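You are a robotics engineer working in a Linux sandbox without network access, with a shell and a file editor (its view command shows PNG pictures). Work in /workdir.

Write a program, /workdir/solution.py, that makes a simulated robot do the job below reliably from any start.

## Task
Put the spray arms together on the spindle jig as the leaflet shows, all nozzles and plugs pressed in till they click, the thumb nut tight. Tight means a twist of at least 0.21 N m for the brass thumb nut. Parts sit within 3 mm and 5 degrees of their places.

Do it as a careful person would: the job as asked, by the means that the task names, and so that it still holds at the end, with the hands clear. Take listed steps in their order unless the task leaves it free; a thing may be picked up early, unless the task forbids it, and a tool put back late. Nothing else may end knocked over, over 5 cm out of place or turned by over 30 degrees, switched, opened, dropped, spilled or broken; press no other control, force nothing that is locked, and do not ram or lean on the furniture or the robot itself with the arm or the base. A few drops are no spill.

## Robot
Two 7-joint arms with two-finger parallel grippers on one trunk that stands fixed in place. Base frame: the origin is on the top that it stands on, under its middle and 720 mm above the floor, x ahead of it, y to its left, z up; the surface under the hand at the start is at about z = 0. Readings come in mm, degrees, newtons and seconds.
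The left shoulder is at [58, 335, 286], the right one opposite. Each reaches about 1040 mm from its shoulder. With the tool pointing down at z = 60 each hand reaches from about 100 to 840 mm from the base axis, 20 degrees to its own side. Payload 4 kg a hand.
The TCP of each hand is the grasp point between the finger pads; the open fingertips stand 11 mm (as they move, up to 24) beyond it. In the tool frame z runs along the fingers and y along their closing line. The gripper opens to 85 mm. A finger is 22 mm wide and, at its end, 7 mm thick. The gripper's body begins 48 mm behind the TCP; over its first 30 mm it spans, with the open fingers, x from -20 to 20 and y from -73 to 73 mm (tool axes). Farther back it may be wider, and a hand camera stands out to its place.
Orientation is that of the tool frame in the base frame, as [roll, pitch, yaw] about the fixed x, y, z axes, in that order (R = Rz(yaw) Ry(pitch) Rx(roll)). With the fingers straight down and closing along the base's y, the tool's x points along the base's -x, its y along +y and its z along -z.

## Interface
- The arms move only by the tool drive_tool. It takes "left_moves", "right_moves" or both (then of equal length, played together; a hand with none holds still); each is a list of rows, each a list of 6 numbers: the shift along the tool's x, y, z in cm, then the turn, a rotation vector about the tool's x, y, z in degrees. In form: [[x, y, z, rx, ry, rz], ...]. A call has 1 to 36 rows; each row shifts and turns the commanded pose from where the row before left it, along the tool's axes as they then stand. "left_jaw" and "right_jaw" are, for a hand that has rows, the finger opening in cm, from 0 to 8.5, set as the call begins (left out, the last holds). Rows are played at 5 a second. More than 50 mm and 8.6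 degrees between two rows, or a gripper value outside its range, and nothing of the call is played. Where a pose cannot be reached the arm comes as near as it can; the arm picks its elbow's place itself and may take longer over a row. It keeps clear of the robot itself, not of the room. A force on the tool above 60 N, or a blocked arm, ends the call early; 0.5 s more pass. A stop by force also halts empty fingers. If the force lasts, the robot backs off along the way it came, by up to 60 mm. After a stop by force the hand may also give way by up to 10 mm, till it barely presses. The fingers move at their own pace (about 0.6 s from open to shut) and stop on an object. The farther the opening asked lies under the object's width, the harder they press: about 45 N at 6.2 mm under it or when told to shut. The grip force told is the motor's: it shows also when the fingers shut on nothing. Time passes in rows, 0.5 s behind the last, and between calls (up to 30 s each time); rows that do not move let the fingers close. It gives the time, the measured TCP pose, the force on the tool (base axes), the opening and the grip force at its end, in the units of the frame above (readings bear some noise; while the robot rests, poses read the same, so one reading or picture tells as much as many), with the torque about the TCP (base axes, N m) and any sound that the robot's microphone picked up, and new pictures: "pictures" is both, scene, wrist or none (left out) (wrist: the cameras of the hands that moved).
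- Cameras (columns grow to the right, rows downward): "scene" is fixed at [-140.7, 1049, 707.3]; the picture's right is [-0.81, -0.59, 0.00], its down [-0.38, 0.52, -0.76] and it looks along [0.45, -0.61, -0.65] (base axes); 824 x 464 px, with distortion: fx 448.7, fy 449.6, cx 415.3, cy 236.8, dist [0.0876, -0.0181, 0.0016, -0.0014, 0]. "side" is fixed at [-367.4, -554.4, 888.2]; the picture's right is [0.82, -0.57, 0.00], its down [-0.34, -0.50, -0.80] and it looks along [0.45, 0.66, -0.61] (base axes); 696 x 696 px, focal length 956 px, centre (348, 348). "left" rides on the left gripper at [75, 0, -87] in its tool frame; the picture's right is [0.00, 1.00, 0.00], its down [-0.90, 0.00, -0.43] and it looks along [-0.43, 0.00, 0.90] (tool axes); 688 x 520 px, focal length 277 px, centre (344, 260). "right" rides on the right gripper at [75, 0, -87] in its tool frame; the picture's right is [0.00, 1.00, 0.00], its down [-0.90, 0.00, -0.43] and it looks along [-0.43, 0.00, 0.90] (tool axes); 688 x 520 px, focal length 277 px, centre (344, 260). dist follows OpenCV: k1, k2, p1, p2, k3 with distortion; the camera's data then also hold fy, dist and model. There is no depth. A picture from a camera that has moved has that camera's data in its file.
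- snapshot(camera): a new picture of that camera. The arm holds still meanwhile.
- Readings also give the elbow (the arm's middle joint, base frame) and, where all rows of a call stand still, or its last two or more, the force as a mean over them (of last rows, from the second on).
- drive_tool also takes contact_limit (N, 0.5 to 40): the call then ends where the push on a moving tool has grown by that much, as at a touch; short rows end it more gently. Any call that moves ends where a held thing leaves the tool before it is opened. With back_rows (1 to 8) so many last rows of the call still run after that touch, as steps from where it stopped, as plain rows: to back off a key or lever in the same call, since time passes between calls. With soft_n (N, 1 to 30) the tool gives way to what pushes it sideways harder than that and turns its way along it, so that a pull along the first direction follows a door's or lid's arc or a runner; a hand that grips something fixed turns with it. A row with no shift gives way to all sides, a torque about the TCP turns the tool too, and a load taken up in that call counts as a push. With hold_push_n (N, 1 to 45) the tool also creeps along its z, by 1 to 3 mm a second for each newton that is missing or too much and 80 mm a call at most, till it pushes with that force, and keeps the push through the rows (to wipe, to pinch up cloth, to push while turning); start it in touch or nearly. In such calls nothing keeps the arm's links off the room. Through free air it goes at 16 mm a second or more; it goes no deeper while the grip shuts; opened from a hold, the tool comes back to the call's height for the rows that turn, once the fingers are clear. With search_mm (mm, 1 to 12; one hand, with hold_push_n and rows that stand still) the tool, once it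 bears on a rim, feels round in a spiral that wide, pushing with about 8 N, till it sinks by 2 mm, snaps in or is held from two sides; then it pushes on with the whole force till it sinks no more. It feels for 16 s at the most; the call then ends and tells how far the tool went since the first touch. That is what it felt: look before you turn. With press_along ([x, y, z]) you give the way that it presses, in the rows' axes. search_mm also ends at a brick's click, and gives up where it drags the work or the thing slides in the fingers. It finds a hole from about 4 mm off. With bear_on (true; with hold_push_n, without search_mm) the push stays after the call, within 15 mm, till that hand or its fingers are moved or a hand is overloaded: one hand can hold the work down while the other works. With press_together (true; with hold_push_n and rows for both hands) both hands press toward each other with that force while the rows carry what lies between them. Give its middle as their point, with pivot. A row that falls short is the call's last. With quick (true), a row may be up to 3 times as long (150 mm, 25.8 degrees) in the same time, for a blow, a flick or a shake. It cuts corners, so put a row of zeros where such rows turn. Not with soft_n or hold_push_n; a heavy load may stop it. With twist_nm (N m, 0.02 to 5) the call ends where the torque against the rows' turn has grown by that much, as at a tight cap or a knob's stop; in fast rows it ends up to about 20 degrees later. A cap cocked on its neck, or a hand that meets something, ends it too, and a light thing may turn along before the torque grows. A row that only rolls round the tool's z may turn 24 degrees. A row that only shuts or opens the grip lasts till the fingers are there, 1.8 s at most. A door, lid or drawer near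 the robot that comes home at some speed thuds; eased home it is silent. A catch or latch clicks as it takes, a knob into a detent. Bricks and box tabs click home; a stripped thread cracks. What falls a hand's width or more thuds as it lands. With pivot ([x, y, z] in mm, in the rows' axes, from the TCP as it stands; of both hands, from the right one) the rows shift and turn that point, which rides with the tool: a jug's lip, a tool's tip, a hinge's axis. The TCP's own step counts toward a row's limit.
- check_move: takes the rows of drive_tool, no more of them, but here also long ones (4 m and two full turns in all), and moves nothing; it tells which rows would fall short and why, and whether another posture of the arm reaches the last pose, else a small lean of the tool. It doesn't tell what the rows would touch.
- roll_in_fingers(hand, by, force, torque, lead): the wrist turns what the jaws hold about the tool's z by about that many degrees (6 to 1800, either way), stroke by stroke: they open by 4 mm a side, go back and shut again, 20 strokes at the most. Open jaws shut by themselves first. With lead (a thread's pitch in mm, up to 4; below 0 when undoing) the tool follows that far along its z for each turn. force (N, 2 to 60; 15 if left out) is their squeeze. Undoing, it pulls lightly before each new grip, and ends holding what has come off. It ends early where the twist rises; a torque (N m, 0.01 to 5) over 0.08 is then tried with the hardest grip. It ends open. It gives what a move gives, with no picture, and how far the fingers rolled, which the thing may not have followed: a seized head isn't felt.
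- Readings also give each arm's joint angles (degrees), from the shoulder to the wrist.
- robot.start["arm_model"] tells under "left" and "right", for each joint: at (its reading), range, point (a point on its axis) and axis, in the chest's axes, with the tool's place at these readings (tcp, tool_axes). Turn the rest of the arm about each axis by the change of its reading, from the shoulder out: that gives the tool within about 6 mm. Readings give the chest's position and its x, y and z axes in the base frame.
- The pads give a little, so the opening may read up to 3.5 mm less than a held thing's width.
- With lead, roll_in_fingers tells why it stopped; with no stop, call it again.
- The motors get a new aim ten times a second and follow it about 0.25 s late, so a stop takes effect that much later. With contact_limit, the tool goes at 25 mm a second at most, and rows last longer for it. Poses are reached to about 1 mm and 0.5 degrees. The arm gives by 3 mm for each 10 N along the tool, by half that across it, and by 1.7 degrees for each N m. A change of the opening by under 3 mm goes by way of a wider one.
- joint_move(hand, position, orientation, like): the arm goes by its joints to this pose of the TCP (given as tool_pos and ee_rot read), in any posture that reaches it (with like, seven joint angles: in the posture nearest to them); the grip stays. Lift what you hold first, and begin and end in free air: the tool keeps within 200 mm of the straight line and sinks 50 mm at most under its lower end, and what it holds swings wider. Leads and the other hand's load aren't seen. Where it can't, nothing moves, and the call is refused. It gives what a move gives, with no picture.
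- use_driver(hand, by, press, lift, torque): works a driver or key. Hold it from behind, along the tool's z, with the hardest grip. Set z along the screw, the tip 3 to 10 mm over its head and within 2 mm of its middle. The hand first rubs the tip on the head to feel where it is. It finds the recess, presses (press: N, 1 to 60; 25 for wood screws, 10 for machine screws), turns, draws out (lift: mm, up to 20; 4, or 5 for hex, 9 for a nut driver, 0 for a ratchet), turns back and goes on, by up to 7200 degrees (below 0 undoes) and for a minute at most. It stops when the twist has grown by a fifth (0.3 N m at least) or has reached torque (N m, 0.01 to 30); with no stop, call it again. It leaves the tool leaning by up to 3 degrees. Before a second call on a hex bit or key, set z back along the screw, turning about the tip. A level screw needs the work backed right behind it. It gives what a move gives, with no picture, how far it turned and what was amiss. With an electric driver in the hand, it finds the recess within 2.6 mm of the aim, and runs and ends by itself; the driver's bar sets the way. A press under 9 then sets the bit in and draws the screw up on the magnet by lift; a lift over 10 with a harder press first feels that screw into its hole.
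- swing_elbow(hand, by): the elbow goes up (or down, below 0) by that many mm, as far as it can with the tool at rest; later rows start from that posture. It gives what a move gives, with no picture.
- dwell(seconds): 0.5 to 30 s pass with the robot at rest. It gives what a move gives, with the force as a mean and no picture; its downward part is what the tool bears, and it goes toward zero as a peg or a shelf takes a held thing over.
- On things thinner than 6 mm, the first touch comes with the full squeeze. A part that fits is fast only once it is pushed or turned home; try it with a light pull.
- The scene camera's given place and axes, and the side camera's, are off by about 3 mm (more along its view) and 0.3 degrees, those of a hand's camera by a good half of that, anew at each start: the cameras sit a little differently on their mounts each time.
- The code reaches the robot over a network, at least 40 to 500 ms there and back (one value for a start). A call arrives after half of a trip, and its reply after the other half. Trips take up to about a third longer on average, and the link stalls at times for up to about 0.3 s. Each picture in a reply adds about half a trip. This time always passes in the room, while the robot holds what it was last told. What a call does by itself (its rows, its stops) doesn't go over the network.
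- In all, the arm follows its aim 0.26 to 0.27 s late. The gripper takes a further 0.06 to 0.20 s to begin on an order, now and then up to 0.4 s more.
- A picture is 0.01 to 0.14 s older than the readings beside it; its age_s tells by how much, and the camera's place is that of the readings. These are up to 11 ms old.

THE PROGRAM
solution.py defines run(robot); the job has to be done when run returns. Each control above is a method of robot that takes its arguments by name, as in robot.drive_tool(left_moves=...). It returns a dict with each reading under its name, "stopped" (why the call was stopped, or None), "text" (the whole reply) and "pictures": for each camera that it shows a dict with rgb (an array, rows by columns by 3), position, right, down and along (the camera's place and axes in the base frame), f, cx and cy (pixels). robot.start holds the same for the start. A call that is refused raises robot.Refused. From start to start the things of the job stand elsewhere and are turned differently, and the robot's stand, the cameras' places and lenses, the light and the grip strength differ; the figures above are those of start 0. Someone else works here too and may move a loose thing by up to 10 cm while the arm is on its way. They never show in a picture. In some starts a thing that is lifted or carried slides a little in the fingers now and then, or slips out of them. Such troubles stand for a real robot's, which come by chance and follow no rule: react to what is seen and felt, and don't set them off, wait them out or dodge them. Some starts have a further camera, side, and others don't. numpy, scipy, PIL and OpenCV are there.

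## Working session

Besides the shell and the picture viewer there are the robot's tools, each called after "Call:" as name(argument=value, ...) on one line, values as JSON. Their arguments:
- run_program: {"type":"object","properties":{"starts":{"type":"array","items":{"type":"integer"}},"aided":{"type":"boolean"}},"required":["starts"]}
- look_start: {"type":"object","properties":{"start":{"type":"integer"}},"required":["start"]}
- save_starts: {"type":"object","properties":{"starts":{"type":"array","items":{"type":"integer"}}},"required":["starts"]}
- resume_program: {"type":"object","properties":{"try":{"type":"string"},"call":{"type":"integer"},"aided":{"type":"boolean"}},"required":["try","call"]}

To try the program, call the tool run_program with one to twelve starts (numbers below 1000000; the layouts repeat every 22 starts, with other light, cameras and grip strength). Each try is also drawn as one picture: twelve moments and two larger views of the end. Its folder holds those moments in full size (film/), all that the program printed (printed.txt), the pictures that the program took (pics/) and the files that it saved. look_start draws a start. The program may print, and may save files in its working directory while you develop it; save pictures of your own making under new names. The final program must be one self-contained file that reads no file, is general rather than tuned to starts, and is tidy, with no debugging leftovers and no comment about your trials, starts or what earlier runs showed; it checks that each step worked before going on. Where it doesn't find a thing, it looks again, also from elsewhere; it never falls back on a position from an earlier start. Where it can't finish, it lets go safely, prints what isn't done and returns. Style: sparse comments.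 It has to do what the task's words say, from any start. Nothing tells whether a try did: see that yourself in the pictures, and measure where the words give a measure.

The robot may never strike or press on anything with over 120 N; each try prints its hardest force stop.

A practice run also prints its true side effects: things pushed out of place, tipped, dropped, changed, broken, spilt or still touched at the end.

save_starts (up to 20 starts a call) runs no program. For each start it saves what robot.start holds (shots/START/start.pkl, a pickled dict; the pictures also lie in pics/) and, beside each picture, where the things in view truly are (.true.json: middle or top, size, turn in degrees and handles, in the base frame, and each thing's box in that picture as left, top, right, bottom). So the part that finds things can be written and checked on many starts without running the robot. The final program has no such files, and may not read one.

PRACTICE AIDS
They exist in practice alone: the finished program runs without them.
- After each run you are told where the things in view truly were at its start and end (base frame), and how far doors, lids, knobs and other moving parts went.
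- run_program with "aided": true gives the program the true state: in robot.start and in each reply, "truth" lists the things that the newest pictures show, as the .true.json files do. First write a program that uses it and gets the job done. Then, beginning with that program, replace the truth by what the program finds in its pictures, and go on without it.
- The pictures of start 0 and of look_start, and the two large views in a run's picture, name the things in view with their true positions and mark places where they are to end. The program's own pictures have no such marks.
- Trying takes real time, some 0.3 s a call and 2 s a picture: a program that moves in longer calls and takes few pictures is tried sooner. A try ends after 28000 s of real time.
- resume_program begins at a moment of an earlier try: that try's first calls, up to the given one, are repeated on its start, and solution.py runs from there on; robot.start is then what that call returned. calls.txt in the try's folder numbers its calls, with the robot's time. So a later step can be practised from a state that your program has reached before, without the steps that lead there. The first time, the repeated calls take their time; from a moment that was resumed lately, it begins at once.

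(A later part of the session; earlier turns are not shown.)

```bash
cd /workdir; cat src/d_plan.py src/e_hand.py
```

```text
# ---------------------------------------------------------------- reach and clearance

UPPER_ARM, FOREARM, HAND_LENGTH = 420.8, 314.3, 309.5
SHOULDER = {"left": np.array([60.0, 330.0, 286.0]), "right": np.array([60.0, -330.0, 286.0])}
JOINT_LOW = np.array([-165, -2, -1, 16, -150, 12, -155])
JOINT_HIGH = np.array([165, 110, 1, 142, 150, 112, 155])
LEAST_LEAN = 12  # with the upper arm more upright than this, a swing lets the elbow wander


def all_tool_axes(poses):
    """Tool axes for poses given as x, y, z, yaw, tilt, roll."""
    return Rotation.from_euler("ZYX", poses[..., 3:] * [1, -1, 1], degrees=True).as_matrix() * [-1, 1, -1]


def angles_of(axes):
    return Rotation.from_matrix(axes * [-1, 1, -1]).as_euler("ZYX", degrees=True) * [1, -1, 1]


def raised(poses, height):
    return poses + [0, 0, height, 0, 0, 0]


def drawn_back(poses, distance):
    return poses - distance * all_tool_axes(poses)[..., 2] @ np.eye(3, 6)


def from_column(points):
    return norm(points[..., :2] - SHOULDER["left"][:2])


def backed(poses, height):
    """Raised; next to the arm's column and at a tall or leaning part also drawn back along the fingers."""
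    share = np.clip((140 - from_column(poses)) / 30, (poses[..., 2] > 135) | (np.abs(poses[..., 5]) > 20), 1)[..., None]
    return raised(poses, height) + share * (drawn_back(poses, height) - poses) * [1, 1, 0, 0, 0, 0]


def postures(side, poses):
    """Elbow-up joint angles (signs of the left arm), elbows and wrists."""
    axes = all_tool_axes(poses)
    wrist = poses[:, :3] - HAND_LENGTH * axes[:, :, 2]
    w = wrist - SHOULDER[side]
    cosine = (norm(w) ** 2 - UPPER_ARM ** 2 - FOREARM ** 2) / (2 * UPPER_ARM * FOREARM)
    bend = np.arccos(np.clip(cosine, -1, 1))
    swing = np.arctan2(w[:, 1], w[:, 0])
    lean = np.arctan2(norm(w[:, :2]), w[:, 2]) - np.arctan2(FOREARM * np.sin(bend), UPPER_ARM + FOREARM * np.cos(bend))
    forearm = Rotation.from_euler("ZY", np.c_[swing, lean + bend]).as_matrix()
    m = forearm.transpose(0, 2, 1) @ axes * [-1, -1, 1]
    joints = np.degrees(np.c_[-swing, lean, 0 * lean, bend, np.arctan2(m[:, 1, 2], m[:, 0, 2]),
                              np.arccos(np.clip(m[:, 2, 2], -1, 1)), np.arctan2(m[:, 2, 1], -m[:, 2, 0])])
    upper = np.c_[np.sin(lean) * np.cos(swing), np.sin(lean) * np.sin(swing), np.cos(lean)]
    return joints, SHOULDER[side] + UPPER_ARM * upper, wrist


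def joint_room(joints):
    return np.minimum(joints - JOINT_LOW, JOINT_HIGH - joints)[:, [0, 1, 3, 4, 5, 6]].min(1)


def finger_reach(gap):
    """How far the fingertips stand beyond the TCP."""
    return np.sqrt(57.1 ** 2 - (gap / 2 - 4.9) ** 2) - 32.8


def hand_balls(gap):
    """Balls (x, y, z, radius) that cover the hand, in the tool frame."""
    g, tip = gap / 2, finger_reach(gap)
    balls = [(0, 0, z, r) for z, r in ((-125, 50), (-165, 48), (-210, 50), (-260, 54))]
    balls += [(82, 0, -97, 27), (55, 0, -112, 17), (-44, 0, -92, 24), (-44, 0, -110, 24)]
    balls += [(58, y, -151, 32) for y in (-28, 0, 28)]
    balls += [(x, y, z, 12) for x in (-8, 8) for y in (-12, 0, 12) for z in (-60, -76, -92)]
    balls += [(x, 0, -50, 2) for x in (-17, 17)]
    for s in (-1, 1):
        balls += [(x, s * y, tip - z, 0) for x in (-11, 0, 11) for y in (g, g + 8.5) for z in (0, 8, 17, 27)]
        knuckle, link, elbow = np.array([(g + 13, tip - 42), (g + 24, tip - 50), (52 + 0.25 * g, -66 - 0.4 * g)])
        for t, x in itertools.product((0, 0.3, 0.65, 1), (-7, 7)):
            y, z = knuckle + t * (elbow - knuckle)
            balls.append((x, s * y, z, 11 + 3 * t))
        balls += [(0, s * y, z, 12) for y, z in np.linspace(link, elbow, 4)[:3]] + [(0, s * 35, -85, 22)]
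    return np.array(balls, float)


def block(centre, half, axes=np.eye(3), rounding=0.0):
    return np.r_[centre, half, axes.ravel(), rounding]


def post(place, radius, low, high):
    return block(at_height(place, (low + high) / 2), (radius, radius, (high - low) / 2), rounding=radius)


def rod(a, b, radius):
    along = (b - a) / norm(b - a)
    axes = Rotation.align_vectors([along], [UP])[0].as_matrix()
    return block((a + b) / 2, (radius, radius, norm(b - a) / 2 + 0.6 * radius), axes, radius)


def block_top(b):
    return b[2] + np.abs(b[12:15]) @ b[3:6]


def distances(points, blocks):
    """Signed distance from each point to the nearest of the blocks."""
    nearest = np.full(points.shape[:-1], 500.0)
    low, high = points.reshape(-1, 3).min(0), points.reshape(-1, 3).max(0)
    for b in blocks:
        if norm(b[:3] - np.clip(b[:3], low, high)) - norm(b[3:6]) > 100:
            continue
        q = np.abs((points - b[:3]) @ b[6:15].reshape(3, 3)) - b[3:6]
        qx, qy, qz = q[..., 0] + b[15], q[..., 1] + b[15], q[..., 2]
        flat = np.hypot(np.maximum(qx, 0), np.maximum(qy, 0)) + np.minimum(np.maximum(qx, qy), 0) - b[15]
        d = np.hypot(np.maximum(flat, 0), np.maximum(qz, 0)) + np.minimum(np.maximum(flat, qz), 0)
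        nearest = np.minimum(nearest, d)
    return nearest


# The arms' columns, the zone that the arm keeps free round the left one, and the camera pole.
ROBOT_FIXTURES = [
    post(SHOULDER["left"], 50, 0, 340), post(SHOULDER["right"], 52, 0, 340),
    post((63.6, 335), 50, 17, 115), post((63.6, 335), 53, 25, 115), post((63.6, 335), 55.5, 34, 115),
    post((0, 0), 54, 0, 62), post((0, 0), 34, 0, 90), block((-20, 0, 96), (99, 31, 13), rounding=8),
    post((-90, 0), 40, 70, 124), rod(np.array([-5.0, 0, 110]), np.array([-260.0, 0, 800]), 24),
]


def clearance(side, poses, balls, blocks):
    """Least distance of the hand, its load and the arm from the blocks, for each pose."""
    points = poses[:, None, :3] + balls[:, :3] @ all_tool_axes(poses).transpose(0, 2, 1)
    hand = (distances(points, blocks) - balls[:, 3]).min(1)
    _, elbow, wrist = postures(side, poses)
    links = np.stack([wrist + t * (elbow - wrist) for t in (0, 0.25, 0.5, 0.75, 1)]
                     + [(2 * elbow + SHOULDER[side]) / 3], 1)
    tall = [b for b in blocks if block_top(b) > 150]
    return np.minimum(hand, distances(links, tall).min(1) - 65)


def to_polar(side, pose):
    """Bearing and radius about the shoulder, height, yaw clear of the last joint's stop, tilt, roll."""
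    offset = pose[:3] - SHOULDER[side]
    bearing = heading(offset)
    twist = postures(side, pose[None])[0][0, 6]
    return np.r_[bearing, norm(offset[:2]), pose[2], wrap(pose[3] - bearing + 180 + twist) - twist, pose[4:]]


def from_polar(side, rows):
    bearing = np.radians(rows[:, 0])
    x, y = SHOULDER[side][:2, None] + rows[:, 1] * [np.cos(bearing), np.sin(bearing)]
    return np.c_[x, y, rows[:, 2], rows[:, 0] + rows[:, 3] + 180, rows[:, 4:]]


def polar_path(side, corners, pace=1.0):
    """Poses along the corners, spaced to fit the rows of one drive."""
    legs = [np.linspace(a, b, 25)[1:] for a, b in zip(corners, corners[1:])]
    fine = from_polar(side, np.vstack([corners[0]] + legs))
    steps = np.diff(fine, axis=0) / pace
    run = np.r_[0, np.cumsum(np.maximum(norm(steps[:, :3]) / 44, norm(steps[:, 3:]) / 7.8) + 1e-9)]
    marks = np.linspace(0, run[-1], max(2, int(np.ceil(run[-1])) + 1))
    return np.array([np.interp(marks, run, column) for column in fine.T]).T


def plain_ways(side, a, b):
    """Ways round the shoulder, straight or by a higher and wider arc, the shortest first."""
    def via(row, other, height, radius, share):
        corner = row + share * (other - row)
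        corner[1:3] = radius or row[1], max(row[2], height)
        return corner

    options = [[a, b]]
    for choice in itertools.product((110, 150, 190, 240, 320, 400), (None, 420, 320), (0, 0.2)):
        early, late = via(a, b, *choice), via(b, a, *choice)
        options += [[a, early, late, b], [a, early, b], [a, late, b]]
    return sorted((polar_path(side, corners) for corners in options), key=len)


def winding_way(side, a, b, spare, least):
    """Grow a tree of clear legs from each end till the two meet, then leave out the needless corners."""
    scale, chance = np.array([4, 1, 1, 1.5, 3, 6]), np.random.default_rng(0)

    def advance(row, aim):
        leg = np.linspace(row, aim, int(norm((aim - row) * scale) / 12) + 2)
        clear = int(np.cumprod(spare(from_polar(side, leg[1:])) > least).sum())
        return aim if clear == len(leg) - 1 else leg[int(0.7 * clear)]

    def grow(tree, aim):
        branch = tree[norm((np.array([branch[-1] for branch in tree]) - aim) * scale).argmin()]
        tree.append(branch + [advance(branch[-1], aim)])
        return tree[-1][-1]

    trees = [[[a]], [[b]]]
    for number in range(1000):
        own, other = trees[number % 2], trees[1 - number % 2]
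        aim = own[chance.integers(len(own))][-1] + chance.normal((0, 15, 20, 0, 0, 0), chance.choice((20, 60, 150))) / scale
        tip = grow(own, aim)
        if grow(other, tip) is tip:
            corners, kept = trees[0][-1] + trees[1][-1][::-1], [a]
            while corners:
                k = next((k for k in range(len(corners) - 1, 0, -1) if advance(kept[-1], corners[k]) is corners[k]), 0)
                kept, corners = kept + [corners[k]], corners[k + 1:]
            return np.vstack([from_polar(side, a[None])] + [polar_path(side, leg, 0.45)[1:] for leg in zip(kept, kept[1:])])
    return None


def find_path(side, start, goal, balls, blocks):
    """A clear way between two poses, or None. Near its ends it may be as tight as they are."""
    ends = np.array([start, goal])
    end_clear, end_joints = clearance(side, ends, balls, blocks) - 1, postures(side, ends)[0]
    end_room = min(joint_room(end_joints).min() - 1.5, 0)

    def spare(poses):
        joints = postures(side, poses)[0]
        lean = (end_joints[:, 1] + 0.3 * np.abs(joints[:, :1] - end_joints[:, 0])).min(1).clip(max=LEAST_LEAN) - 4
        smooth = np.abs(np.diff(joints, axis=0, prepend=joints[:1])).max(1) < 20
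        wanted = np.minimum(14, (end_clear + 0.1 * norm(poses[:, None, :3] - ends[:, :3])).min(1))
        least = np.minimum(wanted / 2, wanted)
        share = (clearance(side, poses, balls, blocks) - least) / np.maximum(least, 1)
        return np.where((joint_room(joints) >= end_room) & (joints[:, 1] > lean) & smooth, share, -1)

    a, b = to_polar(side, start), to_polar(side, goal)
    best, most = None, 0.4
    for number, path in enumerate(plain_ways(side, a, b)):
        margin = spare(ndimage.zoom(path, (2 - 1 / len(path), 1), order=1)).min()
        if margin > most:
            best, most = path, margin
        if most > 1 - number / 200:
            break
    for least in (0.8, 0):
        if best is None:
            best = winding_way(side, a, b, spare, least)
    return best


def thing_blocks(thing):
    kind, axes = thing.kind, thing.where[:3, :3]
    if kind.length:
        return [block(thing.middle, (a[0], b[1], kind.height / 2), axes) for a, b in zip(kind.edge, kind.edge[1:] or kind.edge)]
    return [block(thing.middle, (kind.width / 2, kind.width / 2, kind.height / 2), axes, kind.width / 2)]


def thing_balls(thing):
    kind = thing.kind
    xs = np.linspace(-1, 1, 21) * (kind.length / 2 - 10) if kind.length else [0]
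    centres = placed(thing.where, box(xs, (0,), (kind.height / 2,)))
    return np.c_[centres, np.full(len(centres), 16)]


def spanned(where, xs, ys, zs, rounding=0.0):
    low, high = np.array([xs, ys, zs], float).T
    return block(placed(where, (low + high) / 2), (high - low) / 2, where[:3, :3], rounding)


def jig_blocks(jig):
    cradles = [spanned(jig @ frame(0 * UP, about_z(angle)), (span - 6, span + 6), (-half, half), (0, top + 1))
               for angle, (span, half, top) in CRADLES.items()]
    return cradles + [spanned(jig, (-135, 135), (-157, 157), (0, PLATE_TOP), 125),
                      post(jig[:2, 3], 6, 0, SPINDLE_TOP), post(jig[:2, 3], 17, 0, COLLAR_TOP)]


def room_blocks(station):
    """What is built round the jig's station: table, wall, rack, utensil board and leaflet stand."""
    spans = [((-2000, 2000), (-2000, 2000), (-200, 0)), ((360, 500), (-2000, 2000), (0, 50)),
             ((378, 900), (-2000, 2000), (0, 2000)), ((-160, 500), (570, 1200), (0, 2000)),
             ((-158, 192), (-900, -422), (0, 22)), ((-140, 175), (-900, -450), (0, 60)), ((250, 360), (-212, 212), (0, 150))]
    leaflet = block(placed(station, np.array([272.0, 0, 112])), (40, 213, 157), station[:3, :3] @ about_y(29.4))
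    return [spanned(station, *span) for span in spans] + [leaflet]


def screens(station, jig):
    """The tall bodies that hide parts of the table, in convex pieces."""
    heights = np.linspace(0, 1, 16)
    leaflet = [placed(station, box((160 + 150 * t, 358), (-213, 0, 213), (268 * t,))) for t in heights]
    column = [circle(48, 345 * t, SHOULDER["left"]) for t in heights]
    pole = [circle(24, 100 + 500 * t, (-190 * t, 0)) for t in heights]
    pieces = [np.r_[a, b] for layers in (leaflet, column, pole) for a, b in zip(layers, layers[1:])]
    pieces += [placed(jig, solid) for solid in JIG.solids[2:]]
    return pieces + [np.r_[circle(51, 0), circle(51, 50)], box((-125, 76), (-29, 29), (86, 108))]


# ---------------------------------------------------------------- moving a hand

STILL = [0.0] * 6
HIGH_UP = np.array([400, 300, 380, -90, -10.0, 0])


class Trouble(Exception):
    """A step did not work out."""


class Refusal(Trouble):
    """The robot did not take a call."""


class Hand:
    def __init__(self, robot, side):
        self.robot, self.side = robot, side
        self.mount, self.sounds, self.load = np.zeros(6), "", None
        self.read(robot.start)

    def read(self, reply):
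        self.point = np.array(reply[f"{self.side}_tool_pos"], float)
        self.axes = Rotation.from_euler("xyz", reply[f"{self.side}_ee_rot"], degrees=True).as_matrix()
        self.force = np.array(reply[f"{self.side}_ft_force"], float)
        self.elbow = np.array(reply[f"{self.side}_elbow"], float)
        self.joints = np.array(reply[f"{self.side}_joint angles"], float)
        self.gap, self.stopped = reply[f"{self.side}_finger_gap"], reply.get("stopped")
        self.sounds += str(reply.get("heard", ""))
        self.pose = np.r_[self.point, angles_of(self.axes)]

    @property
    def where(self):
        return frame(self.point, self.axes)

    def call(self, control, **options):
        try:
            reply = getattr(self.robot, control)(**options)
        except self.robot.Refused as refusal:
            raise Refusal(f"the robot refused a move ({refusal})") from refusal
        self.read(reply)
        log_reply(self, control, options, reply)  #DBG
        if self.load and self.gap < self.load.least:
            raise Trouble(f"the {self.load.kind.name} slipped out of the fingers")
        return reply

    def drive(self, rows, gap=None, **options):
        if gap is not None:
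            options[f"{self.side}_jaw"] = float(gap) / 10
        return self.call("drive_tool", **{f"{self.side}_moves": rows}, **options)

    def follow(self, poses, **options):
        points, axes = np.r_[[self.point], poses[:, :3]], np.r_[[self.axes], all_tool_axes(poses)]
        rows = [np.r_[axes[k].T @ (points[k + 1] - points[k]) / 10, turn_of(axes[k].T @ axes[k + 1])].tolist()
                for k in range(len(poses))]
        for start in range(0, len(rows), 36):
            self.drive(rows[start:start + 36], **options)
            if self.stopped:
                break

    def move(self, pose, step=25, **options):
        """Straight to the pose, in rows of step mm."""
        change = pose - self.pose
        change[3] = wrap(change[3])
        count = int(max(norm(change[:3]) / step, norm(change[3:]) / 7)) + 1
        self.follow(self.pose + np.outer(np.arange(1, count + 1) / count, change), **options)

    def close_in(self, pose, tolerance=1.0, **options):
        for _ in range(3):
            self.move(pose, **options)
            if self.stopped or np.abs(pose[:3] - self.point).max() < tolerance:
                break

    def set_gap(self, gap):
        self.drive([STILL] * 2, max(gap, 0))

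    def balls(self, gap=None):
        """The hand and what it holds."""
        balls = hand_balls(max(self.gap, gap or 0))
        return np.r_[balls, thing_balls(self.load)] if self.load else balls

    def blocks(self):
        wrist = self.point - HAND_LENGTH * self.axes[:, 2]
        return [rod(SHOULDER[self.side], self.elbow, 55), rod(self.elbow, wrist, 55),
                rod(wrist, self.point - 40 * self.axes[:, 2], 95)]

    @property
    def wrist_flipped(self):
        return self.joints[5] < 0

    def take_posture(self, steps):
        """Go by the joints to the posture that the planning expects for this pose."""
        joints = postures(self.side, self.pose[None])[0][0]
        angles = Rotation.from_matrix(self.axes).as_euler("xyz", degrees=True)
        place = {"position": self.point.tolist(), "orientation": angles.tolist()}
        with suppress(Refusal):
            for left in range(steps, 0, -1):
                self.call("joint_move", hand=self.side, like=(self.joints + (joints - self.joints) / left).tolist(), **place)

    def raise_elbow(self, tolerance, blocks):
        """Bring a stray elbow back over the line from shoulder to wrist."""
        room = clearance(self.side, self.pose[None], self.balls(), blocks)[0]
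        if abs(self.joints[2]) > 45 and room > 30 and not self.wrist_flipped:
            self.take_posture(int(abs(self.joints[2]) / 30))
        elbow = postures(self.side, self.pose[None])[1][0]
        if abs(self.joints[2]) < 85 and norm(elbow - self.elbow) > tolerance:
            self.call("swing_elbow", hand=self.side, by=float(max(elbow[2] - self.elbow[2], 0) + 20))

    def go_along(self, path, blocks, gap):
        """Follow the path in stretches, minding the elbow; tells whether the hand kept to it."""
        for start, end in itertools.pairwise(np.linspace(0, len(path) - 1, len(path) // 16 + 2, dtype=int)):
            self.follow(path[start:end + 1], gap=gap)
            if self.stopped:
                raise Trouble("the hand met something on its way")
            there = norm(path[end, :3] - self.point) < 10 and norm(turn_of(all_tool_axes(path[end]).T @ self.axes)) < 3
            if self.side == "left":
                self.raise_elbow(90 if there else 30, blocks)
            if not there:
                return False
        return True

    def travel(self, goal, blocks, gap=None):
        if self.wrist_flipped and goal is not HIGH_UP:
            self.travel(HIGH_UP, blocks)
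            self.take_posture(1)
        for _ in range(4):
            path = find_path(self.side, self.pose, goal, self.balls(gap), blocks)
            if path is None:
                raise Trouble("there is no clear way for the hand")
            if self.go_along(path, blocks, gap):
                return
        raise Trouble("the hand does not get to its place")

    def look(self):
        log('  look')  #DBG
        reply = self.robot.snapshot(camera=self.side)
        self.truth = reply.get('truth')  #DBG
        return View(reply["pictures"][self.side], self.gap, self.mount)
```

```bash
cd /workdir; cat src/f_bench.py src/z_debug.py
```

```text
# ---------------------------------------------------------------- keeping track of the table

CAMERA = np.array([75.0, 0, -87])
TABLE_CORNERS = np.array([(-410, -520, 0), (355, 495, 0)], float)
SURVEY_SPOTS = [(250, 330), (110, 400), (-90, 390), (-270, 360), (-260, 150), (-250, -140), (-190, -340), (40, -320),
                (230, -320)]


class Bench:
    """What is known of the table, and the looking that keeps it so."""

    def __init__(self, hand):
        self.hand, self.station, self.jig = hand, None, None
        self.loose, self.mounted, self.parked, self.hints = [], [], [], []
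        self.chance = np.random.default_rng(0)

    def blocks(self, without=None):
        if self.jig is None:
            fixed = [block((0, 0, 0), (2000, 2000, 200)), block((1100, 0, 0), (500, 2000, 2000)),
                     block((0, 1320, 0), (2000, 500, 2000))]
        else:
            fixed = room_blocks(self.station) + jig_blocks(self.jig)
        things = [b for thing in self.loose + self.mounted if thing is not without for b in thing_blocks(thing)]
        return ROBOT_FIXTURES + self.parked + fixed + things

    def look(self):
        view = self.hand.look()
        arms = [placed(arm.where, box((x - 20, x + 20), (-arm.kind.width / 2, arm.kind.width / 2), (0, arm.kind.height)))
                for arm in self.mounted if arm.kind.length for x in np.linspace(-1, 1, 8) * (arm.kind.length / 2 - 20)]
        view.hide(screens(self.station, self.jig) + arms)
        return view

    def look_at(self, spot, distance, radius=130, unlike=()):
        """A picture of the spot's surroundings, from the side where least is in the way."""
        hand, blocks = self.hand, self.blocks()
        poses = box(range(-180, 180, 15), (-25, -12, 0, 12, 25, 37), (0,)) @ np.eye(3, 6, 3)
        axes = all_tool_axes(poses)
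        cameras = spot - distance * axes @ [-0.1, 0, 1]
        poses[:, :3] = cameras - axes @ CAMERA
        area = np.r_[[spot], circle(radius / 2, 0, spot, 6), circle(radius, 0, spot, 10)] + 15 * UP
        sights = area[:, None] + np.linspace(0.03, 0.8, 12)[:, None] * (cameras[:, None, None] - area[:, None])
        seen = (distances(sights, blocks).min(2) > 0).mean(1)
        joints = postures(hand.side, poses)[0]
        room = np.min([joint_room(joints), joints[:, 1] - LEAST_LEAN, clearance("left", poses, hand.balls(), blocks) - 20], 0)
        effort = np.abs(joints - postures(hand.side, hand.pose[None])[0]).max(1)
        rating = 100 * seen + np.minimum(room, 8) - 0.1 * effort - 0.2 * np.abs(poses[:, 4] + 5)
        rating += self.chance.uniform(0, 4, len(poses))
        for view in unlike:
            rating += 0.15 * np.minimum(norm((cameras - view.camera[:3, 3])[:, :2]), 150)
        rating[room < 0] = -np.inf
        for _ in range(3):
            if rating.max() > -np.inf:
                best = poses[rating.argmax()]
                rating[np.abs(wrap(poses[:, 3] - best[3])) < 40] -= 1000
                with suppress(Trouble):
                    hand.travel(best, blocks, gap=85)
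                    break
        return self.look()

    def find_jig(self):
        """Find the jig, then measure it and the camera's mount from several sides."""
        views = []
        for x, y in ((420, 290), (420, 480), (420, 100), (250, 650)):
            self.hand.travel(np.array([x, y, 300, -90, -10.0, 0]), self.blocks(), gap=85)
            views.append(self.hand.look())
            found = proposals(views, JIG, (100, -100), (550, 700), 1, range(-90, 90, 6), least=0.42)
            if found:
                break
        else:
            raise Trouble("the jig was not found")
        self.station = self.jig = fit(views, JIG, found[0], reaches=(6, 4, 3, 2))
        bearing = heading(self.jig[:3, 3] - SHOULDER["left"])
        for twist, tilt in ((-95, 0), (180, 25), (95, 0)):
            above = self.jig[:3, 3] + about_z(bearing) @ [20, 0, 175]
            self.hand.travel(np.r_[above, bearing + twist, tilt, 0], self.blocks())
            views.append(self.hand.look())
        self.station = self.jig = fit(views, JIG, self.jig, reaches=(4, 3, 2, 2, 1.5, 1.5), calibrate=True)
        log('jig', self.jig[:2, 3], heading(self.jig[:, 0]), self.hand.mount, np.array([agreement(v, JIG, self.jig) for v in views]))  #DBG
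        if likeness(views, JIG, self.jig) < 0.5:
            raise Trouble("the jig could not be measured")
        for view in views:
            view.hide(screens(self.station, self.jig))
        return views[-3:]

    def follow_jig(self):
        """Measure the jig anew, in case it has been pushed with all that is on it; gives the views."""
        views, centre = [], self.jig[:3, 3]
        for distance in (300, 260, 260):
            views.append(self.look_at(centre + 40 * UP, distance, unlike=views))
        yaws = heading(self.jig[:, 0]) + np.arange(-32, 33, 4)
        fits = [fit(views, JIG, where, reaches=(6, 4, 3, 2, 1.5))
                for where in [self.jig] + proposals(views, JIG, centre[:2] - 110, centre[:2] + 110, 1, yaws)]
        jig = max([self.jig] + fits, key=lambda where: likeness(views, JIG, where) + 0.05 * (where is self.jig))
        log('jig again', (fits[0] - self.jig)[:2, 3], (jig - self.jig)[:2, 3], np.array([likeness(views, JIG, w) for w in [self.jig] + fits]))  #DBG
        for thing in self.mounted:
            thing.where = jig @ np.linalg.inv(self.jig) @ thing.where
        self.jig = jig
        return views

    def missing(self):
        known = [thing.kind for thing in self.loose + self.mounted + [self.hand.load] if thing]
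        return [kind for kind, count in SET.items() if known.count(kind) < count]

    def is_free(self, thing):
        return distances(thing_balls(thing)[:, :3], self.blocks()).min() > 2

    def floor(self, point):
        """The height of what would bear a small part at this point."""
        tops = [thing.middle[2] + thing.kind.height / 2 for thing in self.loose + self.mounted
                if thing.kind.length and thing.middle[2] - thing.kind.height / 2 < point[2]
                and distances(at_height(point, thing.middle[2]), thing_blocks(thing)) < 0]
        return max(tops, default=PLATE_TOP * (norm(placed(np.linalg.inv(self.jig), point)[:2] / PLATE) < 1))

    def stances(self, view, kind, where):
        """The ways in which a small part could stand or lie on the same line of sight; upright comes first."""
        head = UP * (kind.stem + kind.height) / 2
        eye, spot = view.camera[:3, 3], placed(where, head)
        ways = [(np.eye(3), head[2])] + [(about_y(180), kind.height - head[2])] * bool(kind.stem)
        ways += [(about_z(yaw) @ about_y(90), kind.width / 2) for yaw in range(0, 360, 30)]
        for axes, height in ways:
            yield frame(spot + (eye - spot) * (self.floor(spot) + height - spot[2]) / (eye - spot)[2] - axes @ head, axes)

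    def measure(self, views, kind, where, reach=3):
        near = showing(views, kind, where)
        where = fit(near, kind, where, reaches=(reach, 3, 2, 1.5))
        return likeness(near, kind, where), Thing(kind, where)

    def reconsider(self, views, score, thing):
        """Try the other stances on an arm, and on a small part that does not match well as it is."""
        near, options = showing(views, thing.kind, thing.where), [(score, thing)]
        if thing.kind in ARMS and thing.stance:
            return right_face(near, thing)
        if near and score < 0.75 and not thing.kind.length:
            others = [self.measure(near, thing.kind, where, 4) for where in self.stances(near[0], thing.kind, thing.where)]
            options += [(value - 0.04 * (other.stance < 1), other) for value, other in others]
        return max(options, key=first)

    def candidates(self, views, kind, low, high):
        if kind.length:
            return proposals(views, kind, low, high, 4, range(0, 180, 3))
        places = [next(self.stances(near[0], kind, where)) for where in proposals(views, kind, low, high, 80)
                  if (near := showing(views, kind, where))]
        holes = [placed(tray.where, line.mean(0)) for tray in self.loose if tray.kind in TRAYS for line in tray.kind.lines[1:]]
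        places += [frame(hole - kind.stem * UP) for hole in holes if kind in HOLES]
        return places + [frame(spot) for arm in self.mounted if arm.kind.length
                         for spot in placed(arm.where, box(np.arange(-0.5, 0.5, 0.02) * arm.kind.length, (-5, 5), (arm.kind.height,)))]

    def tumbled(self, views, kind, low, high):
        """Scores and places for an arm that may have come to rest on other things."""
        places = [fit(views, kind, where, np.full(6, 10)) for where in tumbled_proposals(views, kind, low, high, self.chance)]
        options = [right_face(near, Thing(kind, where)) for where in places if len(near := showing(views, kind, where)) > 1]
        return [(score - 0.1, thing) for score, thing in options]

    def recognise(self, views, low, high):
        """Add the missing things that the views show between these corners, the long ones first."""
        self.hints = []
        for long in (True, False):
            found = []
            for kind in [kind for kind in self.missing() if bool(kind.length) == long]:
                options = [self.measure(views, kind, where) for where in self.candidates(views, kind, low, high)
                           if self.is_free(Thing(kind, where)) and has_colour(showing(views, kind, where), kind, where)]
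                options = sorted(options, key=first, reverse=True)[:SET[kind] + 4]
                options = [self.reconsider(views, *option) for option in options if option[0] > 0.2]
                if kind in ARMS and max(high - low) < 500 and all(score < 0.7 for score, _ in options):
                    options += self.tumbled(views, kind, low, high)
                found += options
            for score, thing in sorted(found, key=first, reverse=True):
                if thing.kind in self.missing() and self.is_free(thing):
                    sure = score > (0.3 if thing.kind in TRAYS else 0.45)
                    (self.loose if sure else self.hints).append(thing)
                    if score > 0.3: log('found' if sure else '   spare', thing.kind.name, thing.where[:3, 3].round(1), round(score, 2), thing.stance)  #DBG

    def survey(self, views=()):
        views = list(views) + [self.look_at(placed(self.station, np.array([x, y, 0.0])), 370) for x, y in SURVEY_SPOTS]
        self.loose = []
        self.recognise(views, *placed(self.station, TABLE_CORNERS)[:, :2])

    def search_near(self, spot, views=()):
        """Look round a spot from several sides for what is missing, and for what has been knocked from its place there."""
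        spot, far = at_height(spot, 0), 100 * any(kind in ARMS for kind in self.missing())
        views = list(views) + [self.look_at(spot, 320 + far)]
        for distance in (280, 340, 390):
            views.append(self.look_at(spot, distance + far, 130 + far, views))
            for thing in [thing for thing in self.loose if norm(thing.middle - spot) < 200]:
                if len(showing(views, thing.kind, thing.where)) > 1 and self.measure(views, thing.kind, thing.where)[0] < 0.3:
                    log('   forget', thing.kind.name, thing.middle)  #DBG
                    self.loose.remove(thing)
            self.recognise(views, spot[:2] - 210, spot[:2] + 210)
            if set(self.missing()) <= set(TRAYS):
                break

    def hunt(self, kind):
        """Look over the whole table again, then closer at what resembles the kind, and round the jig."""
        self.survey()
        for spot in [thing.middle for thing in self.hints if thing.kind is kind][:2] + [self.jig[:3, 3]]:
            if all(thing.kind is not kind for thing in self.loose):
                self.search_near(spot)

    def confirm(self, target):
        """Measure a part from close by, and see that it and its neighbours are where they were."""
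        views, gone = [self.look()], []
        for thing in self.loose:
            near = norm(thing.middle - target.middle) < 90 and showing(views, thing.kind, thing.where)
            if thing is target if thing.kind.length else near:
                where = fit(views, thing.kind, thing.where, reaches=(5, 3, 2, 1.5))
                score = likeness(views, thing.kind, where)
                rivals = [self.reconsider(views, score, Thing(thing.kind, where))]
                rivals += [self.measure(views, kind, where) for kind in (SLEEVE, LARGE_PLUG) if thing.kind.colour == "black"]
                log('   confirm' if thing is target else '   beside', thing.kind.name, (where - thing.where)[:2, 3], np.array([score] + [r[0] for r in rivals]))  #DBG
                if score < max(0.3, max(map(first, rivals)) - 0.1):
                    gone.append(thing)
                elif thing is target:
                    thing.where = where
        self.loose = [thing for thing in self.loose if thing not in gone]
        if gone:
            self.search_near(gone[0].middle, views)
            raise Trouble(f"the {gone[0].kind.name} was not where it had been seen")

    def is_seated(self, views, thing):
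        where = fit(views, thing.kind, thing.where, [0.5, 0.5, 5, 1e-3, 1e-3, 1], reaches=(5, 3, 2, 1.5))
        top = replace(thing.kind, solids=[], lines=top_lines(thing.kind))
        log('   inspect', thing.kind.name, (where - thing.where)[:3, 3], round(likeness(views, thing.kind, where), 2), [round(agreement(view, top, where), 2) for view in views])  #DBG
        return (likeness(views, thing.kind, where) > 0.35 and -5 < (where - thing.where)[2, 3] < 2.5
                and max(agreement(view, top, where) for view in views) > 0.33)

    def realign(self, views, arm):
        """Measure how an arm lies within the play of its cradles."""
        square = self.jig @ frame(UP * arm.where[2, 3], about_z(90 * (arm.kind is WASH_ARM)))
        arm.where = fit(views, arm.kind, square, [0.1, 0.1, 1e-3, 1e-3, 1e-3, 0.4], reaches=(3, 2, 1.5))

    def open_places(self, thing, stance, near):
        """Places on the table with room round them for a part in that stance, well apart and the best first.

        An arm is set on its edge at a lean, from which it falls on its underside.
        """
        kind, blocks = thing.kind, [b for b in self.blocks(thing) if block_top(b) > 1]
        spots = placed(self.station, box(np.arange(-300, 280, 20), np.arange(-360, 420, 20), (0,)))
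        yaws, xs = (range(0, 180, 15), np.linspace(-0.47, 0.47, 11) * kind.length) if kind.length and stance else ([0], [0])
        rooms = distances(spots[:, None, None] + [box(xs, (0,), (12,)) @ about_z(yaw).T for yaw in yaws], blocks).min(2)
        rating = np.minimum(rooms.max(1), 55) + 0.4 * np.minimum(from_column(spots), 330) - 0.05 * norm(spots - near)
        chosen, places = [], []
        for k in np.argsort(-rating):
            if rooms[k].max() > 28 and len(chosen) < 16 and all(norm(spots[k] - spot) > 60 for spot in chosen):
                chosen.append(spots[k])
                sides = heading(spots[k] - SHOULDER["left"]) + np.array(both_ways((120, 90, 60, 160)))
                places += [frame(spots[k], about_z(yaw)) for yaw in ([yaws[rooms[k].argmax()]] if stance else sides)]
        lie = frame(0 * UP, turn([50, 0, 0]) if stance == ON_EDGE else about_y(90 - 90 * stance)) @ frame(-UP * kind.height / 2)
        lowest = placed(lie, np.vstack(kind.solids or [kind.lines[0], kind.underside[0]]))[:, 2].min()
        return [place @ frame(-UP * lowest) @ lie for place in places]


import os, pickle, time
np.set_printoptions(precision=2, suppress=True, linewidth=250)
LOGF = open('log.txt', 'w') if __name__ != 'offline' else None
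def log(*a):
    print(*a, file=LOGF, flush=True)
def log_reply(hand, name, options, reply):
    extra = {k: v for k, v in reply.items() if not k.startswith(('left', 'right', 'chest')) and k not in ('t', 'text', 'stopped', 'pictures', 'truth', 'stops so far', 'arm_model') and not k.startswith('stopped in')}
    opts = {k: (len(v) if k.endswith('moves') else v) for k, v in options.items() if k not in ('hand', 'press_along')}
    hand.count = getattr(hand, 'count', 0) + 1
    log(f"  {reply['t']:.1f} {name[:5]}", ' '.join(f'{k[-5:]}={v}' for k, v in opts.items()), '->', hand.pose.round(1), 'F', hand.force, 'gap', hand.gap, 'J3', round(hand.joints[2]), f'J6 {hand.joints[5]:.0f}' * int(hand.joints[5] < 22), (reply['stopped'] or '').replace('the force on the tool changed by as much as was asked', 'touch').split('; the commanded')[0], extra or '')

def measure_load(hand):
    views, kind, where = [hand.look()], hand.load.kind, hand.where @ hand.load.where
    found = fit(views, kind, where, [2, 1, 2, 1e-3, 10, 1e-3], hand.axes, (6, 4, 3, 2, 1.5))
    change = np.linalg.inv(hand.where) @ found
    shift = Thing(kind, change).middle - hand.load.middle
    true = sorted([(norm(np.array(t['centre']) - Thing(kind, where).middle), hand.axes.T @ (np.array(t['centre']) - Thing(kind, where).middle), t['tilt']) for t in (hand.truth or []) if t['name'] == kind.name], key=first)[:1]
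    log('   load', kind.name, shift, 'perp', round(shift @ [0.81, 0, 0.58], 1), turn_of(change[:3, :3] @ hand.load.where[:3, :3].T)[1].round(1), np.array([agreement(views[0], kind, w) for w in (where, found)]), *[('TRUE', t[1].round(1).tolist(), t[2]) for t in true if t[0] < 25])
```

```bash
cd /workdir; sed -n 1,270p src/g_job.py
```

```text
# ---------------------------------------------------------------- choosing a grip

HOVER, OPENING, AT_EASE, PAD, FETCHING = 45, 11, 7, 11, 4.5
FINGERTIPS = {BUSH: 1.5, WASH_ARM: 3, SLEEVE: 13, RINSE_ARM: 3, THRUST_RING: 1.5, NUT: 4.5}
TILTS = (0, 10, -10, 20, -20, 30, -30, 40, -40, 46, -50, -60)


def hold(kind, tilt=0, offset=0, along=0, fingertips=None):
    """An upright part between the pads: offset toward their lower corner, and an arm shifted along itself."""
    axes = tool_axes(0, tilt).T
    up = axes[:, 2]
    width = 2 * np.interp(abs(along) - PAD, *np.transpose(kind.edge[::-1])) if kind.length else kind.width
    height = (fingertips or FINGERTIPS.get(kind, kind.stem + 2)) + (PAD - offset) * abs(up[0]) - 5 * up[2]
    return Load(kind, frame([offset * np.sign(tilt), 0, finger_reach(width) - 5] - axes @ [along, 0, height], axes), width)


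def upright_holds(kind):
    """The ways to hold a standing part, each with its handicap."""
    for along in (0, 46, -46, 68, -68) if kind.length else (0,):
        for tilt in TILTS:
            offset = min(6, 0.24 * abs(tilt))
            handicap = 0.04 * abs(tilt) + abs(along) * (0.1 if kind is WASH_ARM else 0.02)
            yield handicap, hold(kind, tilt, offset, along)
            if abs(tilt) > 25:
                yield handicap + 1, hold(kind, tilt, offset / 3, along)


def low_holds(kind, stance):
    """Holds with the very ends of the fingers, to fetch a standing part from a corner."""
    head = (kind.height + stance * kind.stem) / 2
    for tilt in TILTS:
        offset = PAD - (head - 5) / max(abs(np.sin(np.radians(tilt))), 0.1)
        yield 0.04 * abs(tilt), hold(kind, tilt, np.clip(offset, -5, 6), fingertips=1.5)


def flipped(load):
    return replace(load, where=load.turned([180, 0, 0]))


def lying_hold(kind, tilt, ahead, corner):
    """A lying part, its top pointing ahead (1) or back (-1), with the pads' lower corner that far from its foot."""
    axes, part = tool_axes(0, tilt).T, about_y(90 * ahead)
    tip = [PAD * np.sign(tilt), 0, finger_reach(kind.width)]
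    return Load(kind, frame(tip + axes @ (min(kind.width / 2 - 1.4, 8) * UP - corner * part[:, 2]), axes @ part), kind.width)


def skewed_hold(kind, tilt, skew, shift):
    """A lying part taken at any angle to its axis, and shifted along the pads."""
    axes, part = tool_axes(0, tilt).T, about_z(skew) @ about_y(90)
    across = np.vstack(kind.solids) @ part[1]
    middle = np.array([(kind.stem + kind.height) / 2 * part[0, 2], (across.min() + across.max()) / 2, 0])
    tip = [PAD * np.sign(tilt), 0, finger_reach(np.ptp(across))]
    aim = [np.sign(tilt) * (45 - abs(tilt)) / 5 + shift, 0, kind.width / 2 - 1.5]
    return Load(kind, frame(tip + axes @ (aim - middle), axes @ part), np.ptp(across))


def turning_holds(kind, stance):
    """Holds in which a fallen part can be set down a quarter turn nearer to upright."""
    for handicap, tilt in ((0, -50), (0.3, 40), (0.6, 32), (0.6, -60), (1, -45)):
        lean, span = np.sign(tilt), 2 * PAD * np.cos(np.radians(tilt))
        if kind.length:
            yield handicap, flipped(hold(kind, tilt, 4)) if stance else hold(kind, tilt, 4)
        elif stance:
            yield span / 10, lying_hold(kind, tilt, lean, kind.height - 2 - span)
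        else:
            yield handicap, lying_hold(kind, tilt, -lean, span + 2)


def fetching_holds(kind, stance):
    """Holds that only serve to bring a part into the open as it is."""
    if stance == ON_EDGE:
        return [(handicap, Load(kind, load.turned([roll, 0, 0]), kind.height))
                for handicap, load in upright_holds(kind) for roll in (90, -90)]
    if stance:
        ways = list(upright_holds(kind)) if stance == 1 or kind.length else []
        ways += [] if kind.length else list(low_holds(kind, stance))
        return [(handicap, load if stance == 1 else flipped(load)) for handicap, load in ways]
    choices = itertools.product((0, 15, -15, 30, -30, 44, -45), range(0, 360, 30), (0, 4, -4))
    return [(0.01 * abs(tilt) + abs(np.sin(np.radians(2 * skew))) + abs(wrap(skew, 180)) / 90 + abs(shift) / 5,
             skewed_hold(kind, tilt, skew, shift)) for tilt, skew, shift in choices if not kind.length]


def holds(kind, stance, askew=False):
    """The ways to hold a part: handicap, load, and the stance in which it then goes to an open place (None: to the jig)."""
    ways = [(handicap + FETCHING, load, stance) for handicap, load in fetching_holds(kind, stance)]
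    if stance < 1 and not askew:
        ways += [(handicap, load, stance + 1) for handicap, load in turning_holds(kind, stance)]
    elif stance == 1 and not askew:
        ways += [(handicap, load, None) for handicap, load in upright_holds(kind)]
    return sorted(ways, key=first)


def poses_for(load, where):
    """Poses that have the load at that place."""
    spins = range(0, 360, 180 if load.kind.length or abs(where[2, 2]) < 0.5 else 10)
    axes = np.array([where[:3, :3] @ about_z(spin) @ load.where[:3, :3].T for spin in spins])
    axes = axes[(np.abs(axes[:, 2, 1]) < 0.1 + abs(where[2, 1])) & (axes[:, 2, 2] < -0.35)]
    return np.c_[where[:3, 3] - axes @ load.where[:3, 3], angles_of(axes)] if len(axes) else np.zeros((0, 6))


def nearest_pose(load, where, like):
    poses = poses_for(load, where)
    return poses[norm(wrap(poses - like)[:, 3:]).argmin()]


def ease(poses, width, above, lift, blocks):
    """The room that the hand has on its way to each pose; the fingertips may come close to what is below them."""
    balls = np.r_[hand_balls(width and width + OPENING), [ball for ball in hand_balls(width) if not ball[3]]]
    level = (poses[:, 2:3] + all_tool_axes(poses)[:, 2] @ balls[:, :3].T).min(1).max()
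    tall = [b for b in blocks if block_top(b) > level - 1]
    room = np.minimum(AT_EASE, clearance("left", poses, balls[balls[:, 3] > 0], blocks))
    for height in np.linspace(0, lift, 4):
        room = np.minimum(room, joint_room(postures("left", above(poses, height))[0]) * 2 + 3)
        hopeful = room > -3
        if hopeful.any():
            room[hopeful] = np.minimum(room[hopeful], clearance("left", above(poses[hopeful], height), balls, tall))
    return room


def touching(point, blocks):
    """Poses with the lowest corner of the shut fingers on the point, the roomy and upright ones first."""
    poses = box(range(0, 360, 15), (0, 15, -15, 30, -30, 45, -45, -60), (0, 15, -15, 30, -30)) @ np.eye(3, 6, 3)
    axes = all_tool_axes(poses)
    tips = np.c_[-np.sign(axes[:, 2, :2].round(2)) * [PAD - 1, 6], np.full(len(poses), finger_reach(0))]
    poses[:, :3] = point - (axes @ tips[:, :, None])[:, :, 0]
    room = ease(poses, 0, drawn_back, HOVER, blocks)
    order = np.argsort(0.05 * norm(poses[:, 4:]) - room)
    return poses[order[room[order] > 0.5]]


def way_out(thing, blocks, chance):
    """A pose on top of a cornered part, and the stroke that draws it toward the open. A lying part goes along its axis."""
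    corners = placed(thing.where, np.vstack(thing.kind.solids))
    crown = at_height(placed(thing.where, UP * (thing.kind.stem + thing.kind.height) / 2), corners[:, 2].max())
    walls, strokes = [b for b in blocks if block_top(b) > corners[:, 2].min() + 1], []
    for angle in range(0, 360, 30) if thing.stance else heading(thing.where[:, 2]) + np.array([0, 25, -25, 180, 155, 205]):
        steps = np.outer(range(5, 46, 5), about_z(angle)[:, 0])
        count = np.cumprod(distances(corners + steps[:, None], walls).min(1) > -2).sum()
        for step in steps[1:count][::-2]:
            openness = distances(crown + step + np.outer((0, 30, 70), UP), walls).clip(max=60).mean()
            strokes.append((openness + 0.2 * min(from_column(crown + step), 230) + chance.uniform(0, 6), step @ np.eye(3, 6)))
    poses = touching(crown, blocks)
    for _, stroke in sorted(strokes, key=first, reverse=True) if len(poses) else ():
        room = np.minimum(ease(poses, 0, lambda rows, share: rows + share * stroke, 1, blocks),
                          ease(poses + stroke, 0, drawn_back, HOVER, blocks))
        if room.max() > 0.5:
            return poses[np.argmax(room > room.max() / 2)], stroke
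    return None


def in_sight(poses, point, blocks):
    cameras = poses[:, :3] + all_tool_axes(poses) @ CAMERA
    sights = point + np.linspace(0.15, 0.9, 16)[:, None] * (cameras[:, None] - point)
    return distances(sights, [b for b in blocks if block_top(b) > 35]).min(1) > 6


def lift_over(kind, place):
    """How far above its place a part is clear of the spindle, the hole or the table."""
    if place[2, 3] < COLLAR_TOP - 1 or place[2, 2] < 0.9:
        return HOVER
    return 24 if kind in HOLES else SPINDLE_TOP + 14 - place[2, 3]


# ---------------------------------------------------------------- the job

STEPS = [BUSH, WASH_ARM, WASH_NOZZLE, LARGE_PLUG, SLEEVE, RINSE_ARM, RINSE_NOZZLE, SMALL_PLUG, THRUST_RING, NUT]
PARKED = np.array([390, -520, 330, -150, 0.0, 0])
NUT_START, NUT_SEAT = 110.7, 102
NUT_TRAVEL = 360 * (NUT_START - NUT_SEAT) / THREAD_PITCH


class Job:
    def __init__(self, robot):
        self.hand, self.other = Hand(robot, "left"), Hand(robot, "right")
        self.bench = Bench(self.hand)
        self.tried, self.tight = [], False

    def mounted(self, kind):
        return [thing for thing in self.bench.mounted if thing.kind is kind]

    def seats(self, kind):
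        """The free places for a part of this kind."""
        if kind in HOLES:
            arm, spans = self.mounted(HOLES[kind][0])[0], HOLES[kind][1]
            seats = [arm.where @ frame((x, 0, arm.kind.height - kind.stem)) for x in spans]
            seats = [seat for seat in seats if all(norm((seat - peg.where)[:2, 3]) > 10 for peg in self.mounted(kind))]
            return sorted(seats, key=lambda seat: from_column(seat[:3, 3]))
        height = COLLAR_TOP + sum(thing.kind.height for thing in self.bench.mounted if thing.kind not in HOLES)
        seat = self.bench.jig @ frame(UP * (NUT_START if kind is NUT else height), about_z(90 * (kind is WASH_ARM)))
        return [] if self.mounted(kind) else [seat]

    def easiest(self, load, places, without=None, taking=False):
        """The room, the pose and the place where the load is best set or taken. Blind or tried poses count for less."""
        best, blocks = (-np.inf, None, None), self.bench.blocks(without)
        for place in places:
            poses = poses_for(load, place)
            if len(poses) and best[0] < AT_EASE:
                doubts = sum(norm(wrap(poses - pose)) < 25 for pose in self.tried)
                if taking:
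                    room = ease(poses, load.width, backed, HOVER, blocks)
                    doubts += ~in_sight(backed(poses, HOVER), without.middle, blocks)
                else:
                    room = ease(poses, load.width, raised, lift_over(load.kind, place), blocks)
                room = np.where(room > 1, 1 + (room - 1) * 0.2 ** doubts, room)
                joints = postures("left", np.r_[[self.hand.pose], poses])[0]
                effort = np.abs(joints[1:] - joints[0]).max(1) - 3 * np.minimum(joint_room(joints[1:]), 25)
                k = (room - 0.002 * effort).argmax()
                best = max(best, (room[k], poses[k], place), key=first)
        return best

    def handy_places(self, thing, stance):
        """Open places for a part in that stance, if possible those from which its next step is easy."""
        places, seats = self.bench.open_places(thing, stance, thing.middle), self.seats(thing.kind)
        onward = [load for handicap, load, goal in holds(thing.kind, stance)
                  if handicap < FETCHING and (goal is not None or self.easiest(load, seats)[0] > 3)]
        return [place for place in places
                if any(self.easiest(load, [place], thing, taking=True)[0] > 5 for load in onward)] or places

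    def plan(self, things):
        """The part to take next, the way to hold it, the pose for that and where it goes; nothing if there is no room."""
        best = (-np.inf, -np.inf)
        for thing in sorted(things, key=lambda thing: (thing.stance == 1, from_column(thing.middle))):
            goals = {None: self.seats(thing.kind)}
            for handicap, load, stance in holds(thing.kind, thing.stance, thing.askew):
                if best[0] < AT_EASE - handicap:
                    room, pose, _ = self.easiest(load, [thing.levelled()], thing, taking=True)
                    if room > 0.5 and room - handicap > best[0]:
                        if stance not in goals:
                            goals[stance] = self.handy_places(thing, stance)
                        room = min(room, self.easiest(load, goals[stance], thing)[0])
                        if room > 0.5:
                            places = None if stance is None else goals[stance]
                            best = max(best, (room - handicap, room, thing, load, pose, places), key=first)
            if best[1] > 3:
                break
        if best[1] > 0: log('plan', best[2].kind.name, best[2].where[:3, 3], 'room', round(best[1], 1), best[4], 'stance', best[2].stance, 'relay' * bool(best[5]))  #DBG
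        return best[2:]

    def drag_out(self, thing):
        """Draw a cornered part along under the shut fingers, if they can reach it, and look for it anew."""
        hand, bench = self.hand, self.bench
        way = way_out(thing, bench.blocks(thing), bench.chance)
        log('drag', thing.kind.name, thing.middle, thing.stance, way)  #DBG
        if way:
            pose, stroke = way
            self.touch(pose, 6)
            start = raised(hand.pose, -1.5)
            hand.move(start)
            hand.move(start + stroke, step=4, contact_limit=15)
            hand.move(drawn_back(hand.pose, HOVER), step=8)
        bench.loose.remove(thing)
        bench.search_near(thing.middle)

    def touch(self, pose, play):
        """Bring the shut fingers down on what is expected at the pose; tells whether it was there."""
        hand = self.hand
        hand.set_gap(0)
        hand.travel(drawn_back(pose, HOVER), self.bench.blocks())
        hand.close_in(drawn_back(pose, play + 8), step=8)
        hand.move(drawn_back(pose, 3), step=2, contact_limit=2)
        if not hand.stopped:
            hand.move(raised(pose, -5), step=1, contact_limit=2)
        return bool(hand.stopped)

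    def pick(self, thing, load, pose):
        hand, bench = self.hand, self.bench
        self.tried.append(pose)
        hand.travel(backed(pose, HOVER), bench.blocks(), gap=load.width + OPENING)
```

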